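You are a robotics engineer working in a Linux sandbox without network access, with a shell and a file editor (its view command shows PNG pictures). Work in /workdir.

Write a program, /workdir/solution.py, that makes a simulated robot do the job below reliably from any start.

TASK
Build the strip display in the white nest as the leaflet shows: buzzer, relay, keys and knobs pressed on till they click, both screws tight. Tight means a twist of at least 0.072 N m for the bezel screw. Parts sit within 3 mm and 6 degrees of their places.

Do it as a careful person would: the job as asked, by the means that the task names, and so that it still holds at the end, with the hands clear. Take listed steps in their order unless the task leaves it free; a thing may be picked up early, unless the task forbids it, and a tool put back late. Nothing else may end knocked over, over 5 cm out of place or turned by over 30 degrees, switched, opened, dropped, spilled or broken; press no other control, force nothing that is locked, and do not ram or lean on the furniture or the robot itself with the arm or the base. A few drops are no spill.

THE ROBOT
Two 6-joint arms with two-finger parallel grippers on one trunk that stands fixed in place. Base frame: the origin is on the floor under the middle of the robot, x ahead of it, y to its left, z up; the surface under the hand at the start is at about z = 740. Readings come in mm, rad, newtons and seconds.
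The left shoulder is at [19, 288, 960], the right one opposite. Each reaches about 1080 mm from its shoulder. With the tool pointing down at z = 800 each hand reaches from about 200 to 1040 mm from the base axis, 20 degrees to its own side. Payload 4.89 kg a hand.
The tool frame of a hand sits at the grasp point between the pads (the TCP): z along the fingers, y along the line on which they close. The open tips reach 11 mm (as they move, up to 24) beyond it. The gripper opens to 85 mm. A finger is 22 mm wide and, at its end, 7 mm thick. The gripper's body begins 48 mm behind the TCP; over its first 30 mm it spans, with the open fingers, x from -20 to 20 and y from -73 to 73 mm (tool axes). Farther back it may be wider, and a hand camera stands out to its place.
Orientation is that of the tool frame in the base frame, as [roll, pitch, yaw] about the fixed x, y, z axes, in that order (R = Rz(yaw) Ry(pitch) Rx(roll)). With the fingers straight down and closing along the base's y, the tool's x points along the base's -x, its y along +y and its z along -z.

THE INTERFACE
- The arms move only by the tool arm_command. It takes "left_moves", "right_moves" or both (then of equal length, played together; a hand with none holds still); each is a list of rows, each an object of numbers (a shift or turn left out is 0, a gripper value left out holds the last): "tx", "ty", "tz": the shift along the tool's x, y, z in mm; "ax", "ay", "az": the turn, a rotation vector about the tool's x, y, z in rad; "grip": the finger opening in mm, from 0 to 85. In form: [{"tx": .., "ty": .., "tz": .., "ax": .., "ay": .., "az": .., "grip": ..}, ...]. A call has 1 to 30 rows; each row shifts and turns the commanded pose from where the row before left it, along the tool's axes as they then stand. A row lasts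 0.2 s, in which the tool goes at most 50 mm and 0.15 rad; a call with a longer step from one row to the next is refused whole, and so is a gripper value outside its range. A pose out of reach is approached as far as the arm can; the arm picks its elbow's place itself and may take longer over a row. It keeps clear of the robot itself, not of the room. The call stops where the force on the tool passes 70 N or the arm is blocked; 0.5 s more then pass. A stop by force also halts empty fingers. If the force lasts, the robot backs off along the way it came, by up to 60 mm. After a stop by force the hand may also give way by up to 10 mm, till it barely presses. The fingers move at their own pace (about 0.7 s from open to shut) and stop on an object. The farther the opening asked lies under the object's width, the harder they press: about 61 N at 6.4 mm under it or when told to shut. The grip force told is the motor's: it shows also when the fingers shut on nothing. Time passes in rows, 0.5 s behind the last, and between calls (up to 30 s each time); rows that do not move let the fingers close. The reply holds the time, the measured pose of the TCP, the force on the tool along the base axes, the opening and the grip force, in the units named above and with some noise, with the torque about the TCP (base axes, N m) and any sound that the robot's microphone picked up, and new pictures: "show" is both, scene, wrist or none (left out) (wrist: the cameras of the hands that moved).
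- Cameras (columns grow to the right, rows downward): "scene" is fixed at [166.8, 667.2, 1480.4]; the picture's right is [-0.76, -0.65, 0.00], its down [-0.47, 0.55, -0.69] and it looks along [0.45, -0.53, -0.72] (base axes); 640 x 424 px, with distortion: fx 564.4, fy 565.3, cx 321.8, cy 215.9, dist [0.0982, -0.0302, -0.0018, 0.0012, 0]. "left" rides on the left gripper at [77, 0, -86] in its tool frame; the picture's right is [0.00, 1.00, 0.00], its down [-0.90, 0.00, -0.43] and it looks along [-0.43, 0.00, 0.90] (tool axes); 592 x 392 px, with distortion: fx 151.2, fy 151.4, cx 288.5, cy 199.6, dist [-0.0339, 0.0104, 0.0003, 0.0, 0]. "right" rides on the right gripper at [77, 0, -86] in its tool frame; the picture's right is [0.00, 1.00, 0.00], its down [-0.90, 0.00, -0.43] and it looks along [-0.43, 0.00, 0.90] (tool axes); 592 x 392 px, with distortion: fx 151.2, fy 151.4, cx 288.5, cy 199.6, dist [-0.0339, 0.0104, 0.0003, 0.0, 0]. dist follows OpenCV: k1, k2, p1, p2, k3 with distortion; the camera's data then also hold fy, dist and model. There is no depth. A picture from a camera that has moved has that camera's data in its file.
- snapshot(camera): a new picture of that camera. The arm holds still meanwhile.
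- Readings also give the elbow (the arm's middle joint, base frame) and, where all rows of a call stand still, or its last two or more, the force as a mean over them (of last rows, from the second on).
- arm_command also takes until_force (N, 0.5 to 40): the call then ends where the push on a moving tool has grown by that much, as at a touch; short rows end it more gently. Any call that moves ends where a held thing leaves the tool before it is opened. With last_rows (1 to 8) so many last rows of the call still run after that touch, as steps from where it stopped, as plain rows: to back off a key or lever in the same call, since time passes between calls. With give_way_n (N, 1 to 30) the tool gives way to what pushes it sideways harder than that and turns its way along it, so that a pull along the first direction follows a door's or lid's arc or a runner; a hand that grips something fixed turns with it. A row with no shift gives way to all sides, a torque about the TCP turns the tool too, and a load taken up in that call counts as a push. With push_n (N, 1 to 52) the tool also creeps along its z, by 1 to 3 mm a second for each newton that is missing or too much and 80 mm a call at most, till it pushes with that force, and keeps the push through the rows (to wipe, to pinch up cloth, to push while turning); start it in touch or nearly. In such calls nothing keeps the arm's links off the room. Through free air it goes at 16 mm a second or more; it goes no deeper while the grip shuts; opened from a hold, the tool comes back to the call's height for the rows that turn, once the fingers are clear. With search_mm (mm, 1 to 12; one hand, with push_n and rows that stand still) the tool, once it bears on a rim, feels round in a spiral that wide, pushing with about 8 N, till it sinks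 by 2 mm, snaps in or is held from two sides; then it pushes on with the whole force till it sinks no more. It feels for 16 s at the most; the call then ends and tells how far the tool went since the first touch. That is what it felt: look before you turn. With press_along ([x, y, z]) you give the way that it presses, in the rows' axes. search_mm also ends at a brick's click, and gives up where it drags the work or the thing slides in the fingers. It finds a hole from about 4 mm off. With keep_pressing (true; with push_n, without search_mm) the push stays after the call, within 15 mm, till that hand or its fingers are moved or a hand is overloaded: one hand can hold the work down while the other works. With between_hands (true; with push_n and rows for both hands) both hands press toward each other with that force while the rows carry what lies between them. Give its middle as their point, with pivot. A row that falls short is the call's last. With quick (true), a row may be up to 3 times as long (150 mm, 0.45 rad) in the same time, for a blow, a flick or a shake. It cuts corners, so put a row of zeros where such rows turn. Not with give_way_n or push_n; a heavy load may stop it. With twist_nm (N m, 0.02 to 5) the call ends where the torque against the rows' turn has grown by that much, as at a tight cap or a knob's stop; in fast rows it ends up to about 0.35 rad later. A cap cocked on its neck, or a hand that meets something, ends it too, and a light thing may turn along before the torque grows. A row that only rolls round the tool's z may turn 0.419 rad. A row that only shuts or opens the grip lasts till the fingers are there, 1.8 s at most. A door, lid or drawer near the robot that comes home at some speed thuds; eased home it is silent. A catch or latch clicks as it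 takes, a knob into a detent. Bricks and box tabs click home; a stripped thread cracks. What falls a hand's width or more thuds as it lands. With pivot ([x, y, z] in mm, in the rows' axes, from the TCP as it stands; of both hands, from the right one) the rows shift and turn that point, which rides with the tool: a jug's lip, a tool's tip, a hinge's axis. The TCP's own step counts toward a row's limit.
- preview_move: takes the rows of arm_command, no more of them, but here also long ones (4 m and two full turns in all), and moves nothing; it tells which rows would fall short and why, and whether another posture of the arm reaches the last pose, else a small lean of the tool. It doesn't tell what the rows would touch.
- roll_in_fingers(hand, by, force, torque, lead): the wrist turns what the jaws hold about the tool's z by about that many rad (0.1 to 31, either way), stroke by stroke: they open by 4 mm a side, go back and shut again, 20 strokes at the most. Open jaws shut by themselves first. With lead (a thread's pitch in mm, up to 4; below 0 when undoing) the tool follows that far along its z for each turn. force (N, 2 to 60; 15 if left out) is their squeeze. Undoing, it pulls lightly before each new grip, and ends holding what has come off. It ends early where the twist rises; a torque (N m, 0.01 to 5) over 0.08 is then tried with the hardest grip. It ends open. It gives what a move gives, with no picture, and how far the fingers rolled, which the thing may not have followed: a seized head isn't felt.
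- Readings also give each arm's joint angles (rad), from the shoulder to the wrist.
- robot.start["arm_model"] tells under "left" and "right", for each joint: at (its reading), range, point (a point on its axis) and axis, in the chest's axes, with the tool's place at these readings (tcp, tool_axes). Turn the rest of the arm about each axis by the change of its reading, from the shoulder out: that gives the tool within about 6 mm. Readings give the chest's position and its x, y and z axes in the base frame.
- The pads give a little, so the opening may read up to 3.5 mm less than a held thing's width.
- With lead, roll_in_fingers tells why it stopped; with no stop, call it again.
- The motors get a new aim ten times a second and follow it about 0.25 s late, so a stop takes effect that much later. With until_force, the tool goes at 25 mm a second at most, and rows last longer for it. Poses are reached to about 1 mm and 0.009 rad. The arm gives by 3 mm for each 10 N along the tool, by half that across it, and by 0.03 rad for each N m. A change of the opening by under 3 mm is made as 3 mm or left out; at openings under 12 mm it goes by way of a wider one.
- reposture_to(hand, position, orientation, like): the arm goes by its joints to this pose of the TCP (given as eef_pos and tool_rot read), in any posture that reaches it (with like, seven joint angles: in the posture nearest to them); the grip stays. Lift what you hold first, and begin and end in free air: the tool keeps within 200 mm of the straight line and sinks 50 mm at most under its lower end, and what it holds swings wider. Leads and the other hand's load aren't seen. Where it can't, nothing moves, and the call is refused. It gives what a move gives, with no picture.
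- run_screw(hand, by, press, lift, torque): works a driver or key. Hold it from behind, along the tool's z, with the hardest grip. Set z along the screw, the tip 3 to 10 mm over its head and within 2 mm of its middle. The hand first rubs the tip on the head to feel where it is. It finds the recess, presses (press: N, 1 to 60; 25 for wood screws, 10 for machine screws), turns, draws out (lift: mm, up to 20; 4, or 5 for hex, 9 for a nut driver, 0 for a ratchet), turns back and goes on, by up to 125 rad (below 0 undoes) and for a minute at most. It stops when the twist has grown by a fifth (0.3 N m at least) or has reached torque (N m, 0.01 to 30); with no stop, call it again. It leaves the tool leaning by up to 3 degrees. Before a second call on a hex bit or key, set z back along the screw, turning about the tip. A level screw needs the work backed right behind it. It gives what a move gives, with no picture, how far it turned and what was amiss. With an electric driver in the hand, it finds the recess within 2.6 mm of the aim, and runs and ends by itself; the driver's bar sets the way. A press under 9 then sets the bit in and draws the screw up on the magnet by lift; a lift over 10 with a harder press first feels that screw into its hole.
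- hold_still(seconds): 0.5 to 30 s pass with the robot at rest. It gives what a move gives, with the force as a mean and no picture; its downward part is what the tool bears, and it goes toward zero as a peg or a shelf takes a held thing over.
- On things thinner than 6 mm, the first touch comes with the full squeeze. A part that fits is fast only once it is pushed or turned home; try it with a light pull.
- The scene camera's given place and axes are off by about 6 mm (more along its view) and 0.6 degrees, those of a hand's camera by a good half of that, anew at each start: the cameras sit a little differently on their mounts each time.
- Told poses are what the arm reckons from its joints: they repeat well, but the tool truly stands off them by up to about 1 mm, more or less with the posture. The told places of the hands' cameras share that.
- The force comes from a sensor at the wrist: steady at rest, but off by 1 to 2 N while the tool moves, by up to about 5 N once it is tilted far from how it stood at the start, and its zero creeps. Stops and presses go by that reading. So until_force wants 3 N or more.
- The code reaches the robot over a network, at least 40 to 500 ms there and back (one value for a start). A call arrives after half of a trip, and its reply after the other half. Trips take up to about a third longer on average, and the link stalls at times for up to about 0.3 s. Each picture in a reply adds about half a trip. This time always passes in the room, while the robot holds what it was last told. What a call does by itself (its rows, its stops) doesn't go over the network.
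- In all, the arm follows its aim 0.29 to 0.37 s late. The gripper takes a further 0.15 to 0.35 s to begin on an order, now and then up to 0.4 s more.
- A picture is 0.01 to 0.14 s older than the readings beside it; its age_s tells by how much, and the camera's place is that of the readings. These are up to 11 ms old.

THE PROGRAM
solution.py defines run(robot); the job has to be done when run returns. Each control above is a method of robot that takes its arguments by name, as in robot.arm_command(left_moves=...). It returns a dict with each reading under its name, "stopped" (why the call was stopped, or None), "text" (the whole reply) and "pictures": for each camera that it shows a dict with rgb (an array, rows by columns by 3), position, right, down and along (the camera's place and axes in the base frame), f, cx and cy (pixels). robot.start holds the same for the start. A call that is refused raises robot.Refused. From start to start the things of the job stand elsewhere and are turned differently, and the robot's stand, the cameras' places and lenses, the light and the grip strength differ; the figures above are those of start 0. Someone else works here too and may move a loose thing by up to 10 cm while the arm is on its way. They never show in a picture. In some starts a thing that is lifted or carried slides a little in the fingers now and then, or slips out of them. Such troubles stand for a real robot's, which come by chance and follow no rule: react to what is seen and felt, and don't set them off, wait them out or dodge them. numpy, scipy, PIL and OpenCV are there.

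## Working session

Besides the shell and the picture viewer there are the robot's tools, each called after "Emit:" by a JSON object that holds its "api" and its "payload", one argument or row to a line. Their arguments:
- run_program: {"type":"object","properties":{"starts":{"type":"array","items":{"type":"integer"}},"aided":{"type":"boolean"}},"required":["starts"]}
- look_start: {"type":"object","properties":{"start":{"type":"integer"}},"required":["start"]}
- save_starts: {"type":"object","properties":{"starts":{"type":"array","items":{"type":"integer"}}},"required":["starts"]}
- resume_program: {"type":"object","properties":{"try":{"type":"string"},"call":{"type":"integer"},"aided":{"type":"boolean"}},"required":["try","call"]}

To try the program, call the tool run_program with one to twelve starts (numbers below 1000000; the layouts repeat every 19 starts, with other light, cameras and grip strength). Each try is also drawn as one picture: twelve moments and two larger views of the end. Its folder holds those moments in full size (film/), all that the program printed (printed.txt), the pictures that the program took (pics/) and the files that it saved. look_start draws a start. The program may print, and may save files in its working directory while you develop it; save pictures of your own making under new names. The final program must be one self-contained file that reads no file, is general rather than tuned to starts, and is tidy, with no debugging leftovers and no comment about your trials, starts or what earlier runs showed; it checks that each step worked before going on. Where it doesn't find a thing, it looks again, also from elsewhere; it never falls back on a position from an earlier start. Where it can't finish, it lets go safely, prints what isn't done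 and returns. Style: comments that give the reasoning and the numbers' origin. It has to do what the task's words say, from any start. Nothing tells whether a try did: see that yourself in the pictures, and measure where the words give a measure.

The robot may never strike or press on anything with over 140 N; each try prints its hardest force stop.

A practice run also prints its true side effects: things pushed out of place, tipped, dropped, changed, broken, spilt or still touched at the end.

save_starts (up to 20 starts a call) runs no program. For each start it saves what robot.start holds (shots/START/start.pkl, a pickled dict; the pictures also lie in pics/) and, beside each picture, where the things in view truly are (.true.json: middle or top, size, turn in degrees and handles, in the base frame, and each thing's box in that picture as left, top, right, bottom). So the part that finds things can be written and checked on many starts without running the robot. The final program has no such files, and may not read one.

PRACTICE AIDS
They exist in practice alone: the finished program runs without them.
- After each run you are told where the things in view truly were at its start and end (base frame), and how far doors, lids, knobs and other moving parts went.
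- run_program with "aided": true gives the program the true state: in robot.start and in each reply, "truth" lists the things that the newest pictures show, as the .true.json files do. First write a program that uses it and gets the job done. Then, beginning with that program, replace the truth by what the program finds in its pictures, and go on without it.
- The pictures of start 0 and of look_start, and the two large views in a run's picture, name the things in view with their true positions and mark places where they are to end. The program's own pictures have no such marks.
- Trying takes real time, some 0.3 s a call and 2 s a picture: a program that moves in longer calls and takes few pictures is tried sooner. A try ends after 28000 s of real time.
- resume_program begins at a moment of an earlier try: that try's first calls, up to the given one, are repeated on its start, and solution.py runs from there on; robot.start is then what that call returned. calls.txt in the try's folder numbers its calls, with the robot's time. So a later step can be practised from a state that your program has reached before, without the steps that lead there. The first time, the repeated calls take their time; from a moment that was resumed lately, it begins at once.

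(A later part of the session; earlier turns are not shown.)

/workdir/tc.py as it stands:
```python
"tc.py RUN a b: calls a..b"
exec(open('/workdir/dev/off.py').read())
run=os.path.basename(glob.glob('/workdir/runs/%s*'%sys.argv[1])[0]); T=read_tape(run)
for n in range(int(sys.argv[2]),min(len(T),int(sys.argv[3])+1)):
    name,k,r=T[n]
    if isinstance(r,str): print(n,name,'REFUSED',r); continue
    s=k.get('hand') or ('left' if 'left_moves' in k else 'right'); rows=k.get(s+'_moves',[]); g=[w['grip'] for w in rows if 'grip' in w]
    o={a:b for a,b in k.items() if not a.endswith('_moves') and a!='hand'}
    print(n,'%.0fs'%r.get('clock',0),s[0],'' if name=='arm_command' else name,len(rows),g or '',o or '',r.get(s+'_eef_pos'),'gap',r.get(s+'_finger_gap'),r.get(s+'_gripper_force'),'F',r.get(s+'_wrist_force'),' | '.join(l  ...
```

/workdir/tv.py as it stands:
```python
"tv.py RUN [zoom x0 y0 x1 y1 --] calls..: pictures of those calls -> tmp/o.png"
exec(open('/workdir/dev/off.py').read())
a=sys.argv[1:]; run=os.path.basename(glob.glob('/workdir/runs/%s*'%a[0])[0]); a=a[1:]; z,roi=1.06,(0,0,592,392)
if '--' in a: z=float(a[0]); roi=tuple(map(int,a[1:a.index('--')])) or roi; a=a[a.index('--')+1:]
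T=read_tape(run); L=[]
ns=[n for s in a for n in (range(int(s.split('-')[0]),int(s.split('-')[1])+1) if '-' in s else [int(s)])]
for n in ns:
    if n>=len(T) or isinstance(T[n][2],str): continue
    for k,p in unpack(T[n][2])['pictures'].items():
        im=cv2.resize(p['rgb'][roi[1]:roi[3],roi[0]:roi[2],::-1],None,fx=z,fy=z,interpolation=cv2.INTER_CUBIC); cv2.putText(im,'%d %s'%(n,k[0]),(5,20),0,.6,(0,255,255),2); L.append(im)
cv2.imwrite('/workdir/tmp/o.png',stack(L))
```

View /workdir/tmp/o.png

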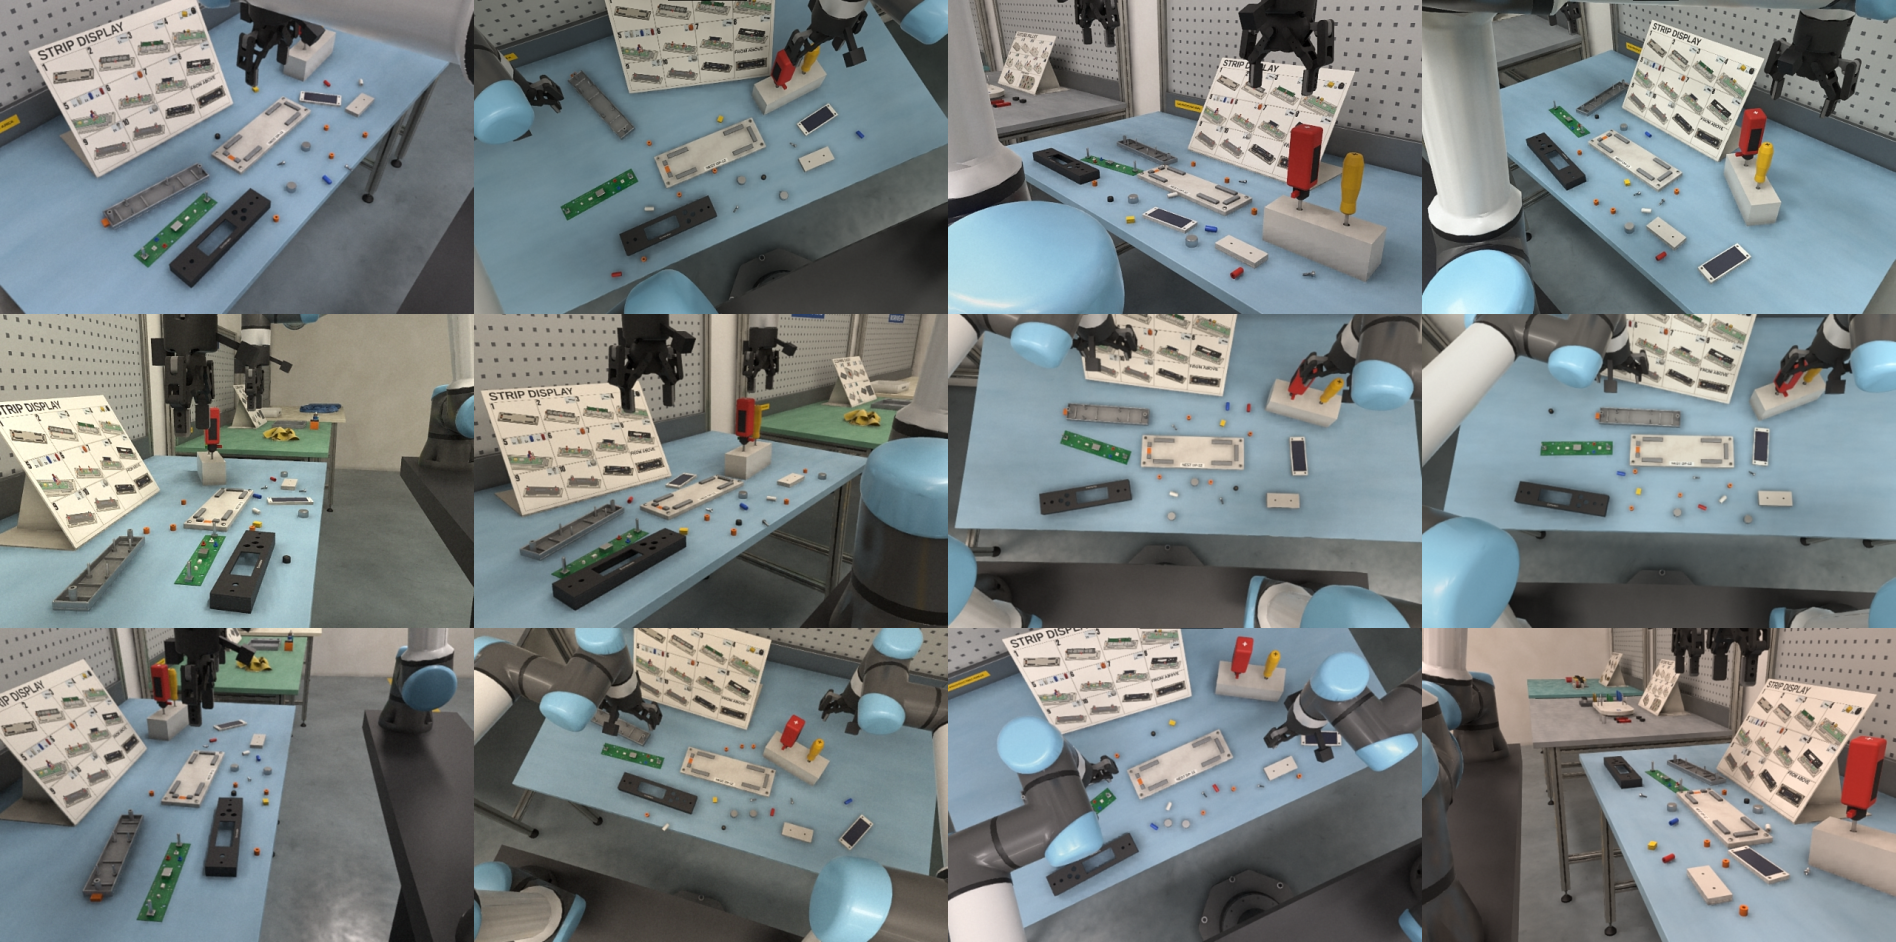

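```bash
cd /workdir && sed -i "s|glob.glob('/workdir/runs/%s\*'%sys.argv\[1\])\[0\]|sorted(glob.glob('/workdir/runs/%s*'%sys.argv[1]))[0]|" tc.py && sed -i "s|glob.glob('/workdir/runs/%s\*'%a\[0\])\[0\]|sorted(glob.glob('/workdir/runs/%s*'%a[0]))[0]|" tv.py && sed -i "s|if not a.endswith('_moves') and a!='hand'}|if not a.endswith('_moves') and a not in ('hand','press_along','show')}|" tc.py; python3 tc.py 027_start1 64 68 100 | cut -c1-230;  python3 tc.py 027_start1 80 85 100 | cut -c1-230; python3 tc.py 027_start3 237 241 10 | cut -c1-130; python3 tv.py 027_start3 234 237 241 229; ./lg 027_start3 0 229 | grep -E " at | load |STEP" | uniq | cut -c1-90
```

```text
64 174s l  11  {'until_force': 6} [535.0, 151.2, 790.4] gap 13.6 30.7 F [0.4, 0.0, 1.1] stopped in row 11 (left hand): the force on the tool changed by as much as was asked; the commanded 
65 176s l  5  {'push_n': 22} [535.3, 151.3, 790.1] gap 13.6 30.4 F [-4.3, 2.4, 20.4] 
66 177s l  5  {'push_n': 34} [535.3, 150.9, 785.7] gap 14.1 29.3 F [-8.5, 3.4, 32.5] heard: snap
67 178s l  4   [535.8, 150.2, 787.9] gap 14.1 29.6 F [-0.4, -0.5, 5.3] heard: pop | stopped in row 2 (left hand): the force on the tool passed its limit at 72 N (the readi
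68 179s l  2   [535.0, 150.4, 806.6] gap 14.1 30.0 F [0.1, 0.1, -0.1] 
80 209s l  11  {'until_force': 6} [534.5, 150.9, 790.2] gap 14.1 30.8 F [-1.0, 0.8, 6.2] 
81 211s l  5  {'push_n': 22} [534.8, 150.9, 789.4] gap 14.1 30.9 F [-5.1, 2.5, 22.3] 
82 213s l  5  {'push_n': 34} [534.4, 150.8, 785.7] gap 14.1 30.3 F [-8.0, 3.6, 34.1] heard: snap
83 214s l  4   [534.6, 151.3, 789.7] gap 14.1 30.4 F [0.2, -0.2, 0.0] heard: pop
84 215s l  1 [24.0]  [534.6, 151.4, 789.8] gap 23.5 0.1 F [0.2, 0.1, 0.0] 
85 218s l  11 [85.0]  [537.2, 94.0, 816.6] gap 84.7 0.0 F [0.6, 0.0, 0.6] 
237 612s r  1   [583.7, -98.2, 835.3] gap 58.0 46.8 F [0.2, 0.0, -0.8] 
238 613s r  2   [583.8, -98.4, 854.7] gap 58.0 46.8 F [-0.2, 0.1, -1.4] 
239 620s r  26   [440.4, -101.0, 781.5] gap 58.0 47.0 F [1.0, 0.0, -0.7] 
240 622s r  12  {'until_force': 6.0} [440.5, -100.4, 774.6] gap 58.0 47.2 F [0.9, -0.1, 0.0] stopped in
241 624s r  1 [68.0]  [440.0, -101.1, 774.5] gap 68.4 0.0 F [0.7, 0.4, -0.3] 
#0 STEP the survey 0.0
#30 STEP the housing at 0, 0 mm from the strip's middle 89.4
#35 load housing [-0.08 -0.54 -0.33] [-1.03 -1.57 -0.39] 0.93 268
#37 load housing [ 0.29 -0.28 0.1 ] [-6.24 -4.86 -0.82] 0.86 270
#39 at [-0.16 0.24 -0.33] [ 0.3 -0.7 2. ] None
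#42 STEP the board at 0, 0 mm from the strip's middle 130.8
#47 load board [ 0.4 -0.27 -0.07] [ 2.74 -3.87 -2.13] 0.97 259
#49 load board [ 0.41 -0.19 -0.02] [ 4.35 -8.85 -3.32] 0.92 258
#51 at [ 0.51 -0.22 0.22] [-2.5 -1. 7.1] None
#54 STEP the buzzer at -52, 0 mm from the strip's middle 158.8
#59 load buzzer [-1.95 -0.13 3.13] [ -0.11 -21.07 -0.01] 0.69 42
#61 load buzzer [-2.15 -0.2 3.32] [ 0.21 -30.63 0.01] 0.7 43
#63 at [-0.01 -0.68 1.4 ] [-0.1 -0.2 1.2] None
#67 STEP the relay at -28, 0 mm from the strip's middle 188.3
#72 load relay [-0.53 -0. 0.47] [ 0.18 50.61 -1.28] 0.94 33
#74 load relay [-1.39 -0. 1.38] [ 0.14 20.31 -0.86] 1.0 33
#76 at [-0.11 -0.16 1.71] [-0.1 -0.1 1.4] None
#80 STEP the red key at 50, 12 mm from the strip's middle 216.4
#89 load red key [-1.89 -0.09 4.62] [-0. 64.02 -0.61] 1.0 33
#102 load red key [-1.18 -0.06 2.52] [-0.11 22.73 0.33] 1.0 33
#111 load red key [ 0.31 -0.12 2.24] [ -0.11 -88.28 -0.03] 0.72 32
#113 load red key [ 1.85 -0.11 1.49] [-0.29 -7.44 -0.01] 0.58 33
#115 at [ 0.46 -0.08 7.01] [0. 0.2 0.1] None
#118 STEP the blue key at 50, -12 mm from the strip's middle 313.6
#127 load blue key [-1.31 -0.1 2.05] [ 0.4 28.33 -1.16] 0.97 33
#136 load blue key [-1.6 -0.16 1.58] [ 0.24 -83.09 0.08] 0.75 32
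#138 load blue key [-1.19 0.03 1.23] [ 0.06 -58.92 0.03] 0.68 31
#140 at [ 0.41 -0.35 1.82] [0.5 0.4 0.8] None
#144 STEP the white key at 67, 0 mm from the strip's middle 380.1
#153 load white key [-0.53 0.05 2.03] [-0.27 33.44 0.8 ] 0.91 34
#162 load white key [ 0.09 -0.06 1.12] [ 0.06 -52.1 0. ] 0.72 32
#164 load white key [-0.45 -0.11 1.68] [ 0.72 -27.63 0.03] 0.78 32
#166 at [ 0.48 -0.72 1.69] [0.4 0.2 1.1] None
#170 STEP the spacer at -70, -15 mm from the strip's middle 443.5
#175 load spacer [-0.67 0.05 0.99] [-0.23 -6.68 -0. ] 1.0 49
#177 load spacer [ 0.33 -0.26 -0.33] [ 0.1 8.72 -0. ] 0.96 47
#179 at [ 0.41 0.07 -0.36] [ 0.3 -0.3 2.6] None
#182 STEP the spacer at -70, 15 mm from the strip's middle 475.6
#187 load spacer [-0.23 -0.09 0.43] [ 0.38 -10.58 0.01] 1.0 44
#189 load spacer [-1.3 -0.14 -0.34] [-0.08 20.89 0. ] 0.93 44
#191 at [-0.1 0.08 -1.09] [ 0.3 0.2 -0.2] None
#193 STEP the spacer at 32, -15 mm from the strip's middle 504.0
#198 load spacer [-1.03 -0.37 1.65] [-0.02 17.31 -0. ] 0.76 46
#200 load spacer [-0.7 -0.15 1.31] [-0.72 7.68 0.02] 0.95 44
#202 at [ 0.45 -0.01 0. ] [-0.1 0.2 2.2] None
#205 STEP the spacer at 32, 15 mm from the strip's middle 533.1
#210 load spacer [-0.17 -0.15 0.28] [-0.35 7.35 0.01] 0.91 46
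#212 load spacer [ 0.24 -0.2 -0.3 ] [-0.25 4.3 0.01] 0.98 46
#214 at [ 0.1 0.58 -0.09] [-0.2 -0.2 2. ] None
#217 STEP the screen at -19, 0 mm from the strip's middle 561.8
#222 load screen [-0.13 -0.2 -0.62] [-1.13 0.62 2.36] 0.97 285
#224 load screen [-0.08 -0.23 -0.6 ] [-0.7 0.25 2.9 ] 0.99 287
#226 at [-0.12 0.1 0.21] [-0.6 -0.3 4.7] None
#229 STEP the bezel at 0, 0 mm from the strip's middle 590.8
```

View /workdir/tmp/o.png

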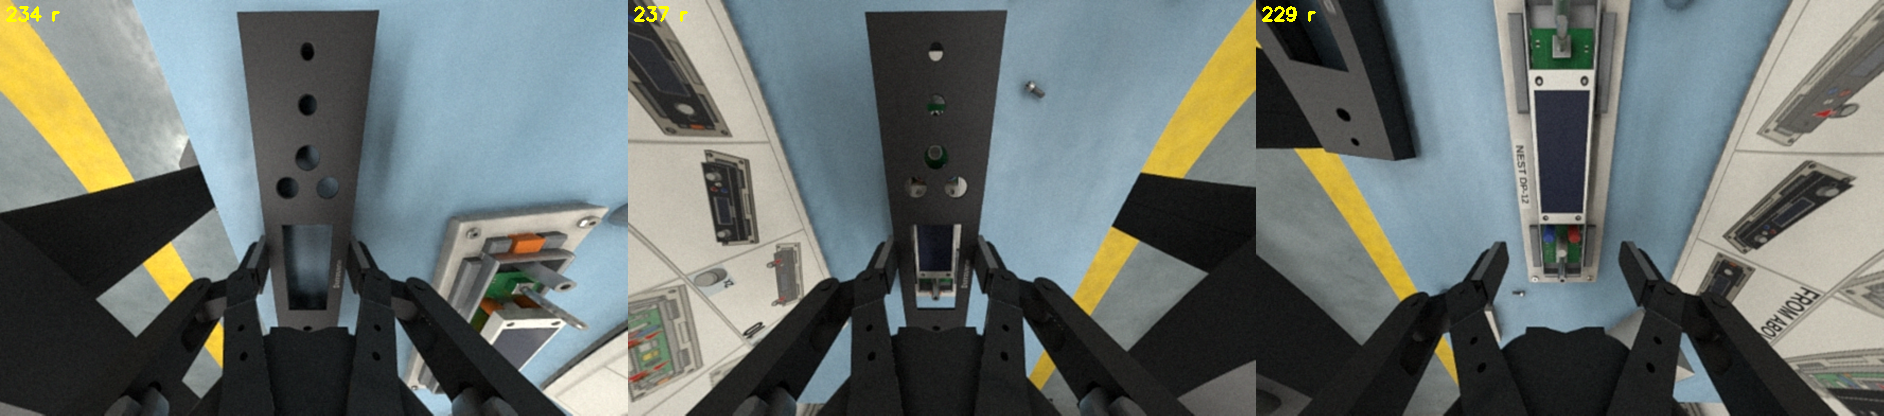

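```bash
cd /workdir; wc -l dev/s*.py; cat dev/s0*.py dev/s1*.py
```

```text
   96 dev/s0_head.py
  317 dev/s1_vision.py
  182 dev/s2_parts.py
  240 dev/s3_find.py
  169 dev/s4_arm.py
  131 dev/s5_room.py
  368 dev/s6_hands.py
  303 dev/s7_job.py
 1806 total
"""Builds the strip display in the white nest, in the leaflet's order.

The hand cameras find every thing on the blue table, by its colour against the table's and then by laying
its edges on the pictures. Each move is checked against a model of the room. Each part is looked at twice
before it is gripped, and checked by depth, sound and picture once it is put on. Units: mm, rad, N."""

import math
from dataclasses import dataclass
from functools import cache, cached_property

import cv2
import numpy as np
from scipy import ndimage, optimize
from scipy.spatial.transform import Rotation

PI = math.pi


class Trouble(Exception):
    """A step didn't work as planned; it may be tried again."""


class Stuck(Exception):
    """A step can't be done."""


# ----------------------------------------------------------------------------------------------
# Rigid motions (4 x 4)
# ----------------------------------------------------------------------------------------------

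def frame(shift=(0, 0, 0), turn=(0, 0, 0)):
    """The motion with that shift and that rotation vector."""
    T = np.eye(4)
    T[:3, :3] = cv2.Rodrigues(np.array(turn, float))[0]
    T[:3, 3] = shift
    return T


def at(x=0.0, y=0.0, z=0.0, yaw=0.0):
    return frame((x, y, z), (0, 0, yaw))


def pitched(angle):
    return frame(turn=(0, angle, 0))


def inv(T):
    out = np.eye(4)
    out[:3, :3] = T[:3, :3].T
    out[:3, 3] = -T[:3, :3].T @ T[:3, 3]
    return out


def apply(T, points):
    return np.asarray(points, float) @ T[:3, :3].T + T[:3, 3]


def shifted(T, shift):
    """T moved along the base axes."""
    out = T.copy()
    out[:3, 3] += shift
    return out


def raised(T, height):
    return shifted(T, (0, 0, height))


def rotvec(T):
    return Rotation.from_matrix(T[:3, :3]).as_rotvec()


def heading(v):
    return math.atan2(v[1], v[0])


def wrap(angle, period=2 * PI):
    return (angle + period / 2) % period - period / 2


def size(v):
    return np.linalg.norm(v, axis=-1)


def unit(v):
    v = np.asarray(v, float)
    return v / np.maximum(size(v), 1e-9)[..., None]


def grid(middle, half, step, z):
    """Points on a level plane: x grows with the row, y with the column."""
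    half = np.broadcast_to(half, 2)
    xs, ys = (middle[i] + np.arange(-half[i], half[i] + step / 2, step) for i in (0, 1))
    return np.stack(np.broadcast_arrays(xs[:, None], ys[None], float(z)), -1)


# ----------------------------------------------------------------------------------------------
# Pictures
# ----------------------------------------------------------------------------------------------

class View:
    """A hand camera's picture, with its lens. Its pose (axes: right, down, along) follows the calibration."""

    def __init__(self, picture, arm, told, gap):
        self.rgb = np.ascontiguousarray(picture["rgb"][..., :3]).astype(np.float32)
        self.focal = np.array([picture["f"], picture.get("fy", picture["f"])], float)
        self.centre = np.array([picture["cx"], picture["cy"]]) - 0.5     # told from the picture's corner, not the first pixel
        self.dist = np.array(picture.get("dist", np.zeros(5)), float)
        self.arm, self.told, self.hand = arm, told, hand_shape(gap)

    @property
    def tool(self):
        return shifted(self.told, -self.arm.offset)

    @property
    def pose(self):
        return self.tool @ self.arm.mount

    @property
    def eye(self):
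        return self.pose[:3, 3]

    def pixels(self, q):
        """Pixels of points given in the camera's axes."""
        z = np.maximum(q[..., 2], 1e-3)
        x, y = np.clip(q[..., 0] / z, -4, 4), np.clip(q[..., 1] / z, -4, 4)
        k1, k2, p1, p2, k3 = self.dist
        r2 = x * x + y * y
        k = 1 + r2 * (k1 + r2 * (k2 + r2 * k3))
        bent = np.stack([x * k + 2 * p1 * x * y + p2 * (r2 + 2 * x * x),
                         y * k + p1 * (r2 + 2 * y * y) + 2 * p2 * x * y], -1)
        return bent * self.focal + self.centre

    def project(self, points):
        return self.pixels(apply(inv(self.pose), points))

    def inside(self, uv, margin):
        h, w = self.rgb.shape[:2]
        return np.all((uv >= margin) & (uv <= (w - 1 - margin, h - 1 - margin)), axis=-1)

    def shows(self, points, covers=(), grow=2.0):
        """Which of a list of points are in the picture, and hidden neither by the hand nor by these things."""
        seen, back = self.inside(self.project(points), 2), inv(self.tool)
        seen[seen] = ~self.hand.hides(apply(back, points[seen]), apply(back, self.eye), grow)
        seen[seen] = in_sight(points[seen], self.eye, covers, grow)
        return seen

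    def on_level(self, points, z):
        """Where the lines of sight through these points meet the level z."""
        return self.eye + (points - self.eye) * (self.eye[2] - z) / (self.eye[2] - points[..., 2:])

    def slant(self, points):
        """The tangent of the angle between the line of sight and the plumb line."""
        return size((points - self.eye)[..., :2]) / np.maximum(self.eye[2] - points[..., 2], 1e-3)

    @cached_property
    def tint(self):
        """Each pixel's lightness, warmth (red over blue) and greenness, as logarithms against the table's.

        Light and colour cast multiply the colours, so they drop out. The table is known as the coolest
        large surface under the camera; its colour is then followed across the picture."""
        c = np.log(cv2.GaussianBlur(self.rgb, (0, 0), 0.5) + 6)
        tint = np.stack([c.mean(2), c[..., 0] - c[..., 2], c[..., 1] - (c[..., 0] + c[..., 2]) / 2], -1)
        small = cv2.resize(tint, None, fx=0.25, fy=0.25, interpolation=cv2.INTER_AREA)
        below = grid(self.eye + (80, 0, 0), (220, 280), 10, TABLE).reshape(-1, 3)
        found = sample(small, self.project(below[self.shows(below)]) / 4)
        found = found[found[:, 0] >= np.percentile(found[:, 0], 25)]
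        table = np.median(found[found[:, 1] <= np.percentile(found[:, 1], 35)], 0)
        bare = ((size(small[..., 1:] - table[1:]) < 0.08) & (abs(small[..., 0] - table[0]) < 0.5)).astype(np.float32)
        local = ((cv2.GaussianBlur(small * bare[..., None], (0, 0), 4) + 0.02 * table)
                 / (cv2.GaussianBlur(bare, (0, 0), 4)[..., None] + 0.02))
        return (tint - cv2.resize(local, tint.shape[1::-1])).astype(np.float32)

    def tint_at(self, points):
        return sample(self.tint, self.project(points))


def in_sight(points, eye, things, grow=2.0):
    """Which of a list of points none of these things hides from the eye."""
    seen = np.ones(len(points), bool)
    for thing in things:
        back = inv(thing.pose)
        seen[seen] = ~thing.shape.hides(apply(back, points[seen]), apply(back, eye), grow)
    return seen


def sample(image, uv, smooth=cv2.INTER_LINEAR):
    """The image at an array of pixels."""
    flat = np.asarray(uv, np.float32).reshape(-1, 2)
    rows = np.pad(flat, ((0, 256 - len(flat) % 256), (0, 0))).reshape(-1, 256, 2)
    out = cv2.remap(image, rows, None, smooth, borderMode=cv2.BORDER_REPLICATE)
    return out.reshape(-1, 3)[:len(flat)].reshape(uv.shape[:-1] + (3,))


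def plan_view(views, points, covers=()):
    """The tints at a grid of points, mostly from the camera that stood most nearly above; and which were seen."""
    total, weight = np.zeros(points.shape), np.zeros(points.shape[:-1])
    for view in views:
        slant = view.slant(points)
        seen = slant < 1.5
        # Where a known thing lies anywhere along the line of sight, the pixel tells nothing new.
        seen[seen] = view.shows(view.on_level(points[seen], TABLE), covers)
        w = np.exp(-6 * slant[seen])
        total[seen] += w[:, None] * view.tint_at(points[seen])
        weight[seen] += w
    return (total / np.maximum(weight, 1e-12)[..., None]).astype(np.float32), weight > 0


# ----------------------------------------------------------------------------------------------
# Shapes, and fitting their edges to pictures
# ----------------------------------------------------------------------------------------------

class Shape:
    """A part as boxes and upright cylinders, with the edges that show on it."""

    def __init__(self, step=3.0):
        self.step = step
        self.points, self.tangents, self.signs = np.zeros((0, 3)), np.zeros((0, 3)), np.zeros(0)
        self.boxes, self.cylinders, self.outlines = [], [], []

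    def _add(self, points, tangents, sign):
        self.points = np.vstack([self.points, points])
        self.tangents = np.vstack([self.tangents, tangents])
        self.signs = np.r_[self.signs, np.full(len(points), sign)]
        return self

    def line(self, a, b, sign=0):
        """sign: 0 for any step in colour, 1 for a thin bright line."""
        a, b = np.array(a, float), np.array(b, float)
        n = max(1, round(size(b - a) / self.step - 0.4))
        return self._add(a + np.outer((np.arange(n) + 1) / (n + 1), b - a), np.tile(unit(b - a), (n, 1)), sign)

    def rect(self, x, y, z, length, width, sign=0):
        corners = [(x + i * length / 2, y + j * width / 2, z) for i, j in ((-1, -1), (1, -1), (1, 1), (-1, 1))]
        for i in range(4):
            self.line(corners[i], corners[(i + 1) % 4], sign)
        return self

    def circle(self, x, y, z, radius):
        n = 4 * max(2, round(PI / 2 * radius / self.step))
        a = np.arange(n) * 2 * PI / n
        return self._add(np.c_[x + radius * np.cos(a), y + radius * np.sin(a), np.full(n, z)],
                         np.c_[-np.sin(a), np.cos(a), np.zeros(n)], 0)

    def box(self, x, y, z0, z1, length, width, edges="top"):
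        self.boxes.append([x - length / 2, y - width / 2, z0, x + length / 2, y + width / 2, z1])
        if "top" in edges:
            self.rect(x, y, z1, length, width)
        if "foot" in edges:
            self.rect(x, y, z0, length, width)
        if "side" in edges:
            for i in (-1, 1):
                for j in (-1, 1):
                    corner = (x + i * length / 2, y + j * width / 2)
                    self.line((*corner, z0), (*corner, z1))
        return self

    def cylinder(self, x, y, z0, z1, radius, edges="top"):
        self.cylinders.append([x, y, z0, z1, radius])
        if "top" in edges:
            self.circle(x, y, z1, radius)
        if "foot" in edges:
            self.circle(x, y, z0, radius)
        if "side" in edges:
            self.outlines.append((x, y, z0, z1, radius))
        return self

    def edges(self, eye):
        """Points, tangents and kinds of the edges, with the cylinders' outlines as seen from eye."""
        extra = Shape(self.step)
        for x, y, z0, z1, radius in self.outlines:
            far = math.hypot(eye[0] - x, eye[1] - y)
            if far > 3 * radius:
                for side in (-1, 1):
                    a = heading((eye[0] - x, eye[1] - y)) + side * math.acos(radius / far)
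                    foot = (x + radius * math.cos(a), y + radius * math.sin(a))
                    extra.line((*foot, z0), (*foot, z1))
        return (np.vstack([self.points, extra.points]), np.vstack([self.tangents, extra.tangents]),
                np.r_[self.signs, extra.signs])

    @cached_property
    def bounds(self):
        """The lowest and the highest corner of the box round it all."""
        corners = [c for b in self.boxes for c in (b[:3], b[3:])]
        corners += [c for x, y, z0, z1, r in self.cylinders for c in ((x - r, y - r, z0), (x + r, y + r, z1))]
        return np.min(corners, 0), np.max(corners, 0)

    def hides(self, points, eye, grow=-0.03):
        """Which points (all in the shape's axes) lie behind its solids, these grown by so many mm."""
        d = eye - points
        d = np.where(np.abs(d) < 1e-6, 1e-6, d)

        def through(low, high):
            t0, t1 = (low - grow - points) / d, (high + grow - points) / d
            return np.maximum(np.minimum(t0, t1).max(1), 0) < np.minimum(np.maximum(t0, t1).min(1), 1)

        near = through(*self.bounds)
        points, d = points[near], d[near]
        hidden = np.zeros(len(points), bool)
        if not len(points):
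            return near
        for box in np.array(self.boxes):
            hidden |= through(box[:3], box[3:])
        flat = (d[:, :2] ** 2).sum(1)
        for x, y, z0, z1, radius in self.cylinders:
            o = points[:, :2] - (x, y)
            mid = -(o * d[:, :2]).sum(1) / flat
            half = np.sqrt(np.maximum(mid ** 2 - ((o ** 2).sum(1) - (radius + grow) ** 2) / flat, 0))
            t0, t1 = (z0 - grow - points[:, 2]) / d[:, 2], (z1 + grow - points[:, 2]) / d[:, 2]
            hidden |= (np.maximum(np.maximum(mid - half, np.minimum(t0, t1)), 0)
                       < np.minimum(np.minimum(mid + half, np.maximum(t0, t1)), 1))
        near[near] = hidden
        return near

    def distance(self, points):
        """How far each point (in the shape's axes) is from its solids; 0 inside."""
        least = np.full(len(points), np.inf)
        for box in np.array(self.boxes):
            least = np.minimum(least, box_distance(points, box[:3], box[3:]))
        for x, y, z0, z1, radius in self.cylinders:
            out = np.maximum(size(points[:, :2] - (x, y)) - radius, 0)
            least = np.minimum(least, np.hypot(out, points[:, 2] - np.clip(points[:, 2], z0, z1)))
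        return least


def box_distance(points, low, high):
    return size(points - np.clip(points, low, high))


def seen_edges(view, shape, to_camera, covers):
    """The shape's edge points that the picture shows. covers: (shape, its pose in the camera's axes)."""
    eye = inv(to_camera)[:3, 3]
    points, tangents, signs = shape.edges(eye)
    q = apply(to_camera, points)
    uv = view.pixels(q)
    along = view.pixels(apply(to_camera, points + 0.1 * tangents)) - uv
    keep = (q[:, 2] > 10) & view.inside(uv, 6) & ~shape.hides(points, eye)
    keep &= size(along) > 0.03 * view.focal[0] / np.maximum(q[:, 2], 10)
    for cover, pose in covers:
        back = inv(pose)
        keep &= ~cover.hides(apply(back, q), back[:3, 3], 1.2)
    along = unit(along)
    return np.flatnonzero(keep), points[keep], uv[keep], np.c_[-along[keep, 1], along[keep, 0]], signs[keep]


def find_edges(view, uv, normals, signs, reach):
    """How far along each normal, within reach pixels, the edge lies, and how strong it is."""
    if not len(uv):
        return np.zeros(0), np.zeros(0)
    s = np.arange(-reach - 3, reach + 3.01, 0.25)
    across = uv[:, None] + s[None, :, None] * normals[:, None]
    along = np.c_[normals[:, 1], -normals[:, 0]][:, None]
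    profile = sum(sample(view.rgb, across + k * along, cv2.INTER_CUBIC) for k in (-0.8, 0, 0.8)) / 3
    slope = 4 * ndimage.gaussian_filter1d(profile, 2.0, axis=1, order=1)
    ridge = -16 * ndimage.gaussian_filter1d(profile.mean(2), 3.2, axis=1, order=2)
    strength = np.where(signs[:, None] == 1, 2 * ridge, np.sqrt((slope ** 2).mean(2)))
    peak = np.zeros_like(strength, bool)
    peak[:, 1:-1] = (strength[:, 1:-1] >= strength[:, :-2]) & (strength[:, 1:-1] > strength[:, 2:])
    # Of several edges in reach, a strong and near one is taken.
    score = np.where(peak & (np.abs(s) <= reach), np.sqrt(np.maximum(strength, 0)) * np.exp(-(s / reach) ** 2), 0)
    best, rows = np.clip(score.argmax(1), 1, len(s) - 2), np.arange(len(uv))
    left, top, right = (strength[rows, best + k] for k in (-1, 0, 1))
    offset = s[best] + 0.125 * (left - right) / np.minimum(left - 2 * top + right, -1e-6)
    found = score[rows, best] > 0
    return np.where(found, offset, 0), np.where(found, top, 0)


@dataclass
class Fit:
    values: np.ndarray
    spread: np.ndarray      # of each value, from the scatter of the edges
    share: float            # of the edge points in view, those found within a pixel
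    count: int              # edge points in view


def fit(scene, sigma, reaches=(6, 4, 2.5, 1.5, 1.5)):
    """Finds the values (start: zeros, expected size: sigma) that lay the shapes' edges on the pictures'.

    scene(values) lists (view, shape, the shape's pose in the camera's axes, covers)."""
    sigma = np.array(sigma, float)
    x = np.zeros(len(sigma))
    info, share, count = np.diag(sigma ** -2.0), 0.0, 0
    for reach in reaches:
        marks, strengths = [], []
        for view, shape, pose, covers in scene(x):
            _, points, uv, normals, signs = seen_edges(view, shape, pose, covers)
            offset, strength = find_edges(view, uv, normals, signs, reach)
            marks.append((points, normals, uv + offset[:, None] * normals))
            strengths.append(strength)
        strength = np.concatenate(strengths)
        count = len(strength)
        if count < 4:
            return Fit(x, sigma, 0.0, count)

        def misses(values):
            return np.concatenate([((view.pixels(apply(pose, points)) - goal) * normals).sum(1)
                                   for (view, _, pose, _), (points, normals, goal) in zip(scene(values), marks)])

        r = misses(x)
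        J = np.array([(misses(x + 1e-4 * np.eye(len(x))[i]) - r) / 1e-4 for i in range(len(x))]).T
        # The grain makes slopes of about 2 grey levels a pixel; an edge is placed to about 0.4 pixel.
        trust = np.clip((strength - 2) / 6, 0, 1) / 0.4 ** 2
        step = np.zeros(len(x))
        for scale in (reach, reach / 2, reach / 3, reach / 4, reach / 4):
            w = trust / (1 + ((r + J @ step) / scale) ** 2)
            info = J.T @ (J * w[:, None]) + np.diag(sigma ** -2.0)
            step = -np.linalg.solve(info, J.T @ (w * r) + x / sigma ** 2)
        x = x + step
        share = float(np.mean((np.abs(r + J @ step) < 1) & (strength > 3)))
    return Fit(x, np.sqrt(np.diag(np.linalg.inv(info))), share, count)
```

```bash
cd /workdir; cat dev/s2*.py
```

```text
# ----------------------------------------------------------------------------------------------
# The things. Sizes and tints are measured on the things themselves. Each has its origin under its
# middle, z up and x along the strip, away from the orange tab.
# ----------------------------------------------------------------------------------------------

TABLE = 740.0
NEST_TOP = 12.0
PINS = [(-70.0, -15.0), (-70.0, 15.0), (32.0, -15.0), (32.0, 15.0)]
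SWITCHES = {"red key": (50.0, 12.0), "blue key": (50.0, -12.0), "white key": (67.0, 0.0)}
BUZZER_PEG, RELAY_PEG, SCREEN_X = -52.0, -27.5, -19.0
SHAFT_X, SCREW_X = 92.0, 112.0
DRIVER_X, DRIVER_TIP = 42.0, 5.0        # the drivers stand this far from their block's middle, this high
LEAFLET_LEAN = 0.54


def nest_shape():
    s = Shape().box(0, 0, 0, NEST_TOP, 299, 95).rect(-128.5, 0, NEST_TOP, 12, 22)
    for j in (-1, 1):
        for i in (-1, 1):
            s.box(i * 86.7, j * 32.7, NEST_TOP, 17, 62.6, 13.3, "")
        s.box(-129, j * 18.2, NEST_TOP, 17, 13, 13.8, "")
    return s.box(129, 0, NEST_TOP, 17, 13, 50, "")


def housing_shape():
    s = Shape(2.0).rect(0, 0, 13.6, 239.6, 48.2, sign=1).box(-127.5, 0, 0, 8.3, 11, 18)
    s.box(0, 0, 0, 2, 241, 50, "")
    for i in (-1, 1):
        s.box(0, i * 24.1, 0, 13.5, 241.6, 2, "").box(i * 119.8, 0, 0, 13.5, 2, 50.2, "")
        s.cylinder(i * SCREW_X, 0, 2, 30.8, 5.35).circle(i * SCREW_X, 0, 30.8, 2.1)
    for x, y in PINS:
        s.cylinder(x, y, 2, 28, 2, "")
    for x in (-97, -35, 60, 97):        # the ribs under the board
        s.line((x, -17, 9), (x, 17, 9), sign=1)
    return s


def board_shape():
    s = Shape(2.0).box(0, 0, 0, 2, 208, 42.7).box(2.9, 0, 2, 12.1, 22.2, 16.2)
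    s.cylinder(BUZZER_PEG, 0, 2, 7.5, 2.3).box(RELAY_PEG, 0, 2, 6, 10.3, 6.1)
    for x, y in SWITCHES.values():
        s.box(x, y, 2, 5.4, 8.6, 8.6)
    for i in (-1, 1):
        s.box(i * SHAFT_X, 0, 2, 8.1, 12.2, 12.2).cylinder(i * SHAFT_X, 0, 8.1, 34, 2.8, "")
    for x, y in PINS:
        s.circle(x, y, 2, 2.35)
    return s


def screen_shape():
    s = Shape(2.0).box(0, 0, 0, 7.5, 114, 43).rect(0, 0, 8, 92, 37.6)
    for x, y in PINS:
        s.circle(x - SCREEN_X, y, 7.5, 2.5)
    return s


def bezel_shape():
    s = Shape(2.0).box(0, 0, 0, 25, 248.3, 57.8).rect(SCREEN_X, 0, 25, 88, 33.7)
    for x, y in SWITCHES.values():
        s.circle(x, y, 25, 6.5)
    for i in (-1, 1):
        s.circle(i * SHAFT_X, 0, 25, 4.2).circle(i * SCREW_X, 0, 25, 2.66)
    return s


def block_shape():
    """The tool block, with the hand driver that stays in it."""
    return Shape(4.0).box(0, 0, 0, 70, 190, 70, "top side").cylinder(DRIVER_X, 0, 70, 197, 16, "")


def driver_shape():
    """The electric driver, from its tip up."""
    return Shape(2.0).box(0, 0, 108, 223, 40, 40, "top side").cylinder(0, 0, 78, 108, 15, "").cylinder(0, 0, 0, 78, 3, "")


def leaflet_shape():
    """The leaflet's stand, as steps under the leaning face. The origin is on its front edge."""
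    s = Shape(6.0)
    back, top = 265 * math.tan(LEAFLET_LEAN), 265
    s.line((0, -209, 0), (0, 209, 0)).line((0, -209, 0), (back, -209, top)).line((0, 209, 0), (back, 209, top))
    for k in range(12):
        s.box(back * (k + 1) / 12 + 100, 0, 0, top * (k + 1) / 12, 200, 418, "")
    return s


def round_shape(radius, height, edges="top foot side"):
    return Shape(1.0).cylinder(0, 0, 0, height, radius, edges)


SHAPES = {
    "nest": nest_shape(), "housing": housing_shape(), "board": board_shape(), "screen": screen_shape(),
    "bezel": bezel_shape(), "block": block_shape(), "driver": driver_shape(), "leaflet": leaflet_shape(),
    "holder": Shape(2.0).box(0, 0, 0, 13, 90, 40),
    "buzzer": round_shape(7, 10), "spacer": round_shape(6, 11).circle(0, 0, 11, 2.5),
    "relay": Shape(1.0).box(0, 0, 0, 10, 17, 13, "top foot side"), "knob": round_shape(11.3, 15, "top"),
    "screw": round_shape(2, 16, "side").cylinder(0, 0, 16, 20, 4.5, "top foot"),
    **{key: round_shape(5.5, 24) for key in SWITCHES}, "lump": round_shape(9, 15),
}

# How a thing lies on its side: its pose over the spot under its middle, with its top toward x. A screw rests on
# head and tip, so its axis rises by 9 degrees; its spot is under the head.
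LYING = {
    "screw": at(z=4.7) @ pitched(math.radians(81)) @ at(z=-18),
    **{kind: at(z=SHAPES[kind].bounds[1][0]) @ pitched(PI / 2) @ at(z=-SHAPES[kind].bounds[1][2] / 2)
       for kind in (*SWITCHES, "spacer", "buzzer", "knob", "relay")},
}

# Lightness, warmth and greenness against the blue table; anything grey is 0.27 warmer than that.
WHITE, GREY, BLACK = (0.25, 0.27, -0.03), (-0.08, 0.28, -0.04), (-0.8, 0.26, -0.04)
GREEN, ORANGE, YELLOW = (-0.62, 0.08, 0.36), (-0.3, 0.9, -0.1), (-0.1, 1.15, 0.28)
RED, BLUE = (-0.52, 0.95, -0.39), (-0.44, -0.57, -0.14)


def tip_length(gap):
    """How far the finger tips reach beyond the TCP at that opening; they swing on an arc."""
    return float(np.interp(gap, (0, 12, 20, 40, 60, 85), (23.6, 24, 23.7, 22, 18.2, 10.5)))


def hand_shape(gap):
    """What the hand hides from its own camera, in the tool's axes: pads, links, knuckles and palm."""
    tip, s = tip_length(gap), Shape()
    for j in (-1, 1):
        s.box(0, j * (gap / 2 + 3.5), tip - 38, tip, 21, 7, "").box(0, j * (gap / 2 + 9), tip - 45, tip - 25, 15, 8, "")
        s.box(0, j * (gap / 2 + 7), tip - 55, tip - 38, 38, 14, "").box(0, j * (gap / 2 + 20), tip - 62, tip - 41, 27, 20, "")
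        s.box(0, j * (gap / 10 + 38), -80, tip - 57, 38, gap / 5 + 36, "")
    return s.box(0, 0, -100, -56, 50, 70, "")


class Thing:
    """A thing of a known kind, at its pose in the base frame."""

    def __init__(self, kind, pose, seen_from=0.0):
        self.kind, self.pose, self.shape = kind, pose, SHAPES[kind]
        self.seen_from = seen_from      # how far away the camera was that placed it

    @property
    def upright(self):
        return self.pose[2, 2] > 0.7

    @property
    def middle(self):
        return apply(self.pose, np.mean(self.shape.bounds, 0))

    @property
    def radius(self):
        return size(self.shape.bounds[1] - self.shape.bounds[0]) / 2

    def distance(self, points):
        return self.shape.distance(apply(inv(self.pose), points))


def align(things, views, covers, sigma, reaches=(4, 2.5, 1.5, 1.5), axes=None):
    """Moves the things together so that their edges lie on the pictures'. Gives the motion and the fit.

    sigma: the expected shift and turn, along these axes (the base's if none) at the first thing's middle."""
    pivot = np.eye(4) if axes is None else axes.copy()
    pivot[:3, 3] = things[0].middle
    near = [c for c in covers if c not in things
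            and size(c.middle - pivot[:3, 3]) < c.radius + things[0].radius + 100]
    cameras = [inv(view.pose) for view in views]
    fixed = [[(view.hand, inv(view.arm.mount))] + [(c.shape, camera @ c.pose) for c in near]
             for view, camera in zip(views, cameras)]

    def motion(values):
        return pivot @ frame(values[:3], values[3:]) @ inv(pivot)

    def scene(values):
        out, moved = [], motion(values)
        for view, camera, hiding in zip(views, cameras, fixed):
            placed = [(thing.shape, camera @ moved @ thing.pose) for thing in things]
            out += [(view, *placed[i], hiding + placed[:i] + placed[i + 1:]) for i in range(len(placed))]
        return out

    found = fit(scene, np.maximum(sigma, 1e-4), reaches)
    return motion(found.values), found


def on_plane(shift, turn):
    """The sigma of a thing that slides and turns on a level surface."""
    return shift, shift, 0.3, 0, 0, turn
```

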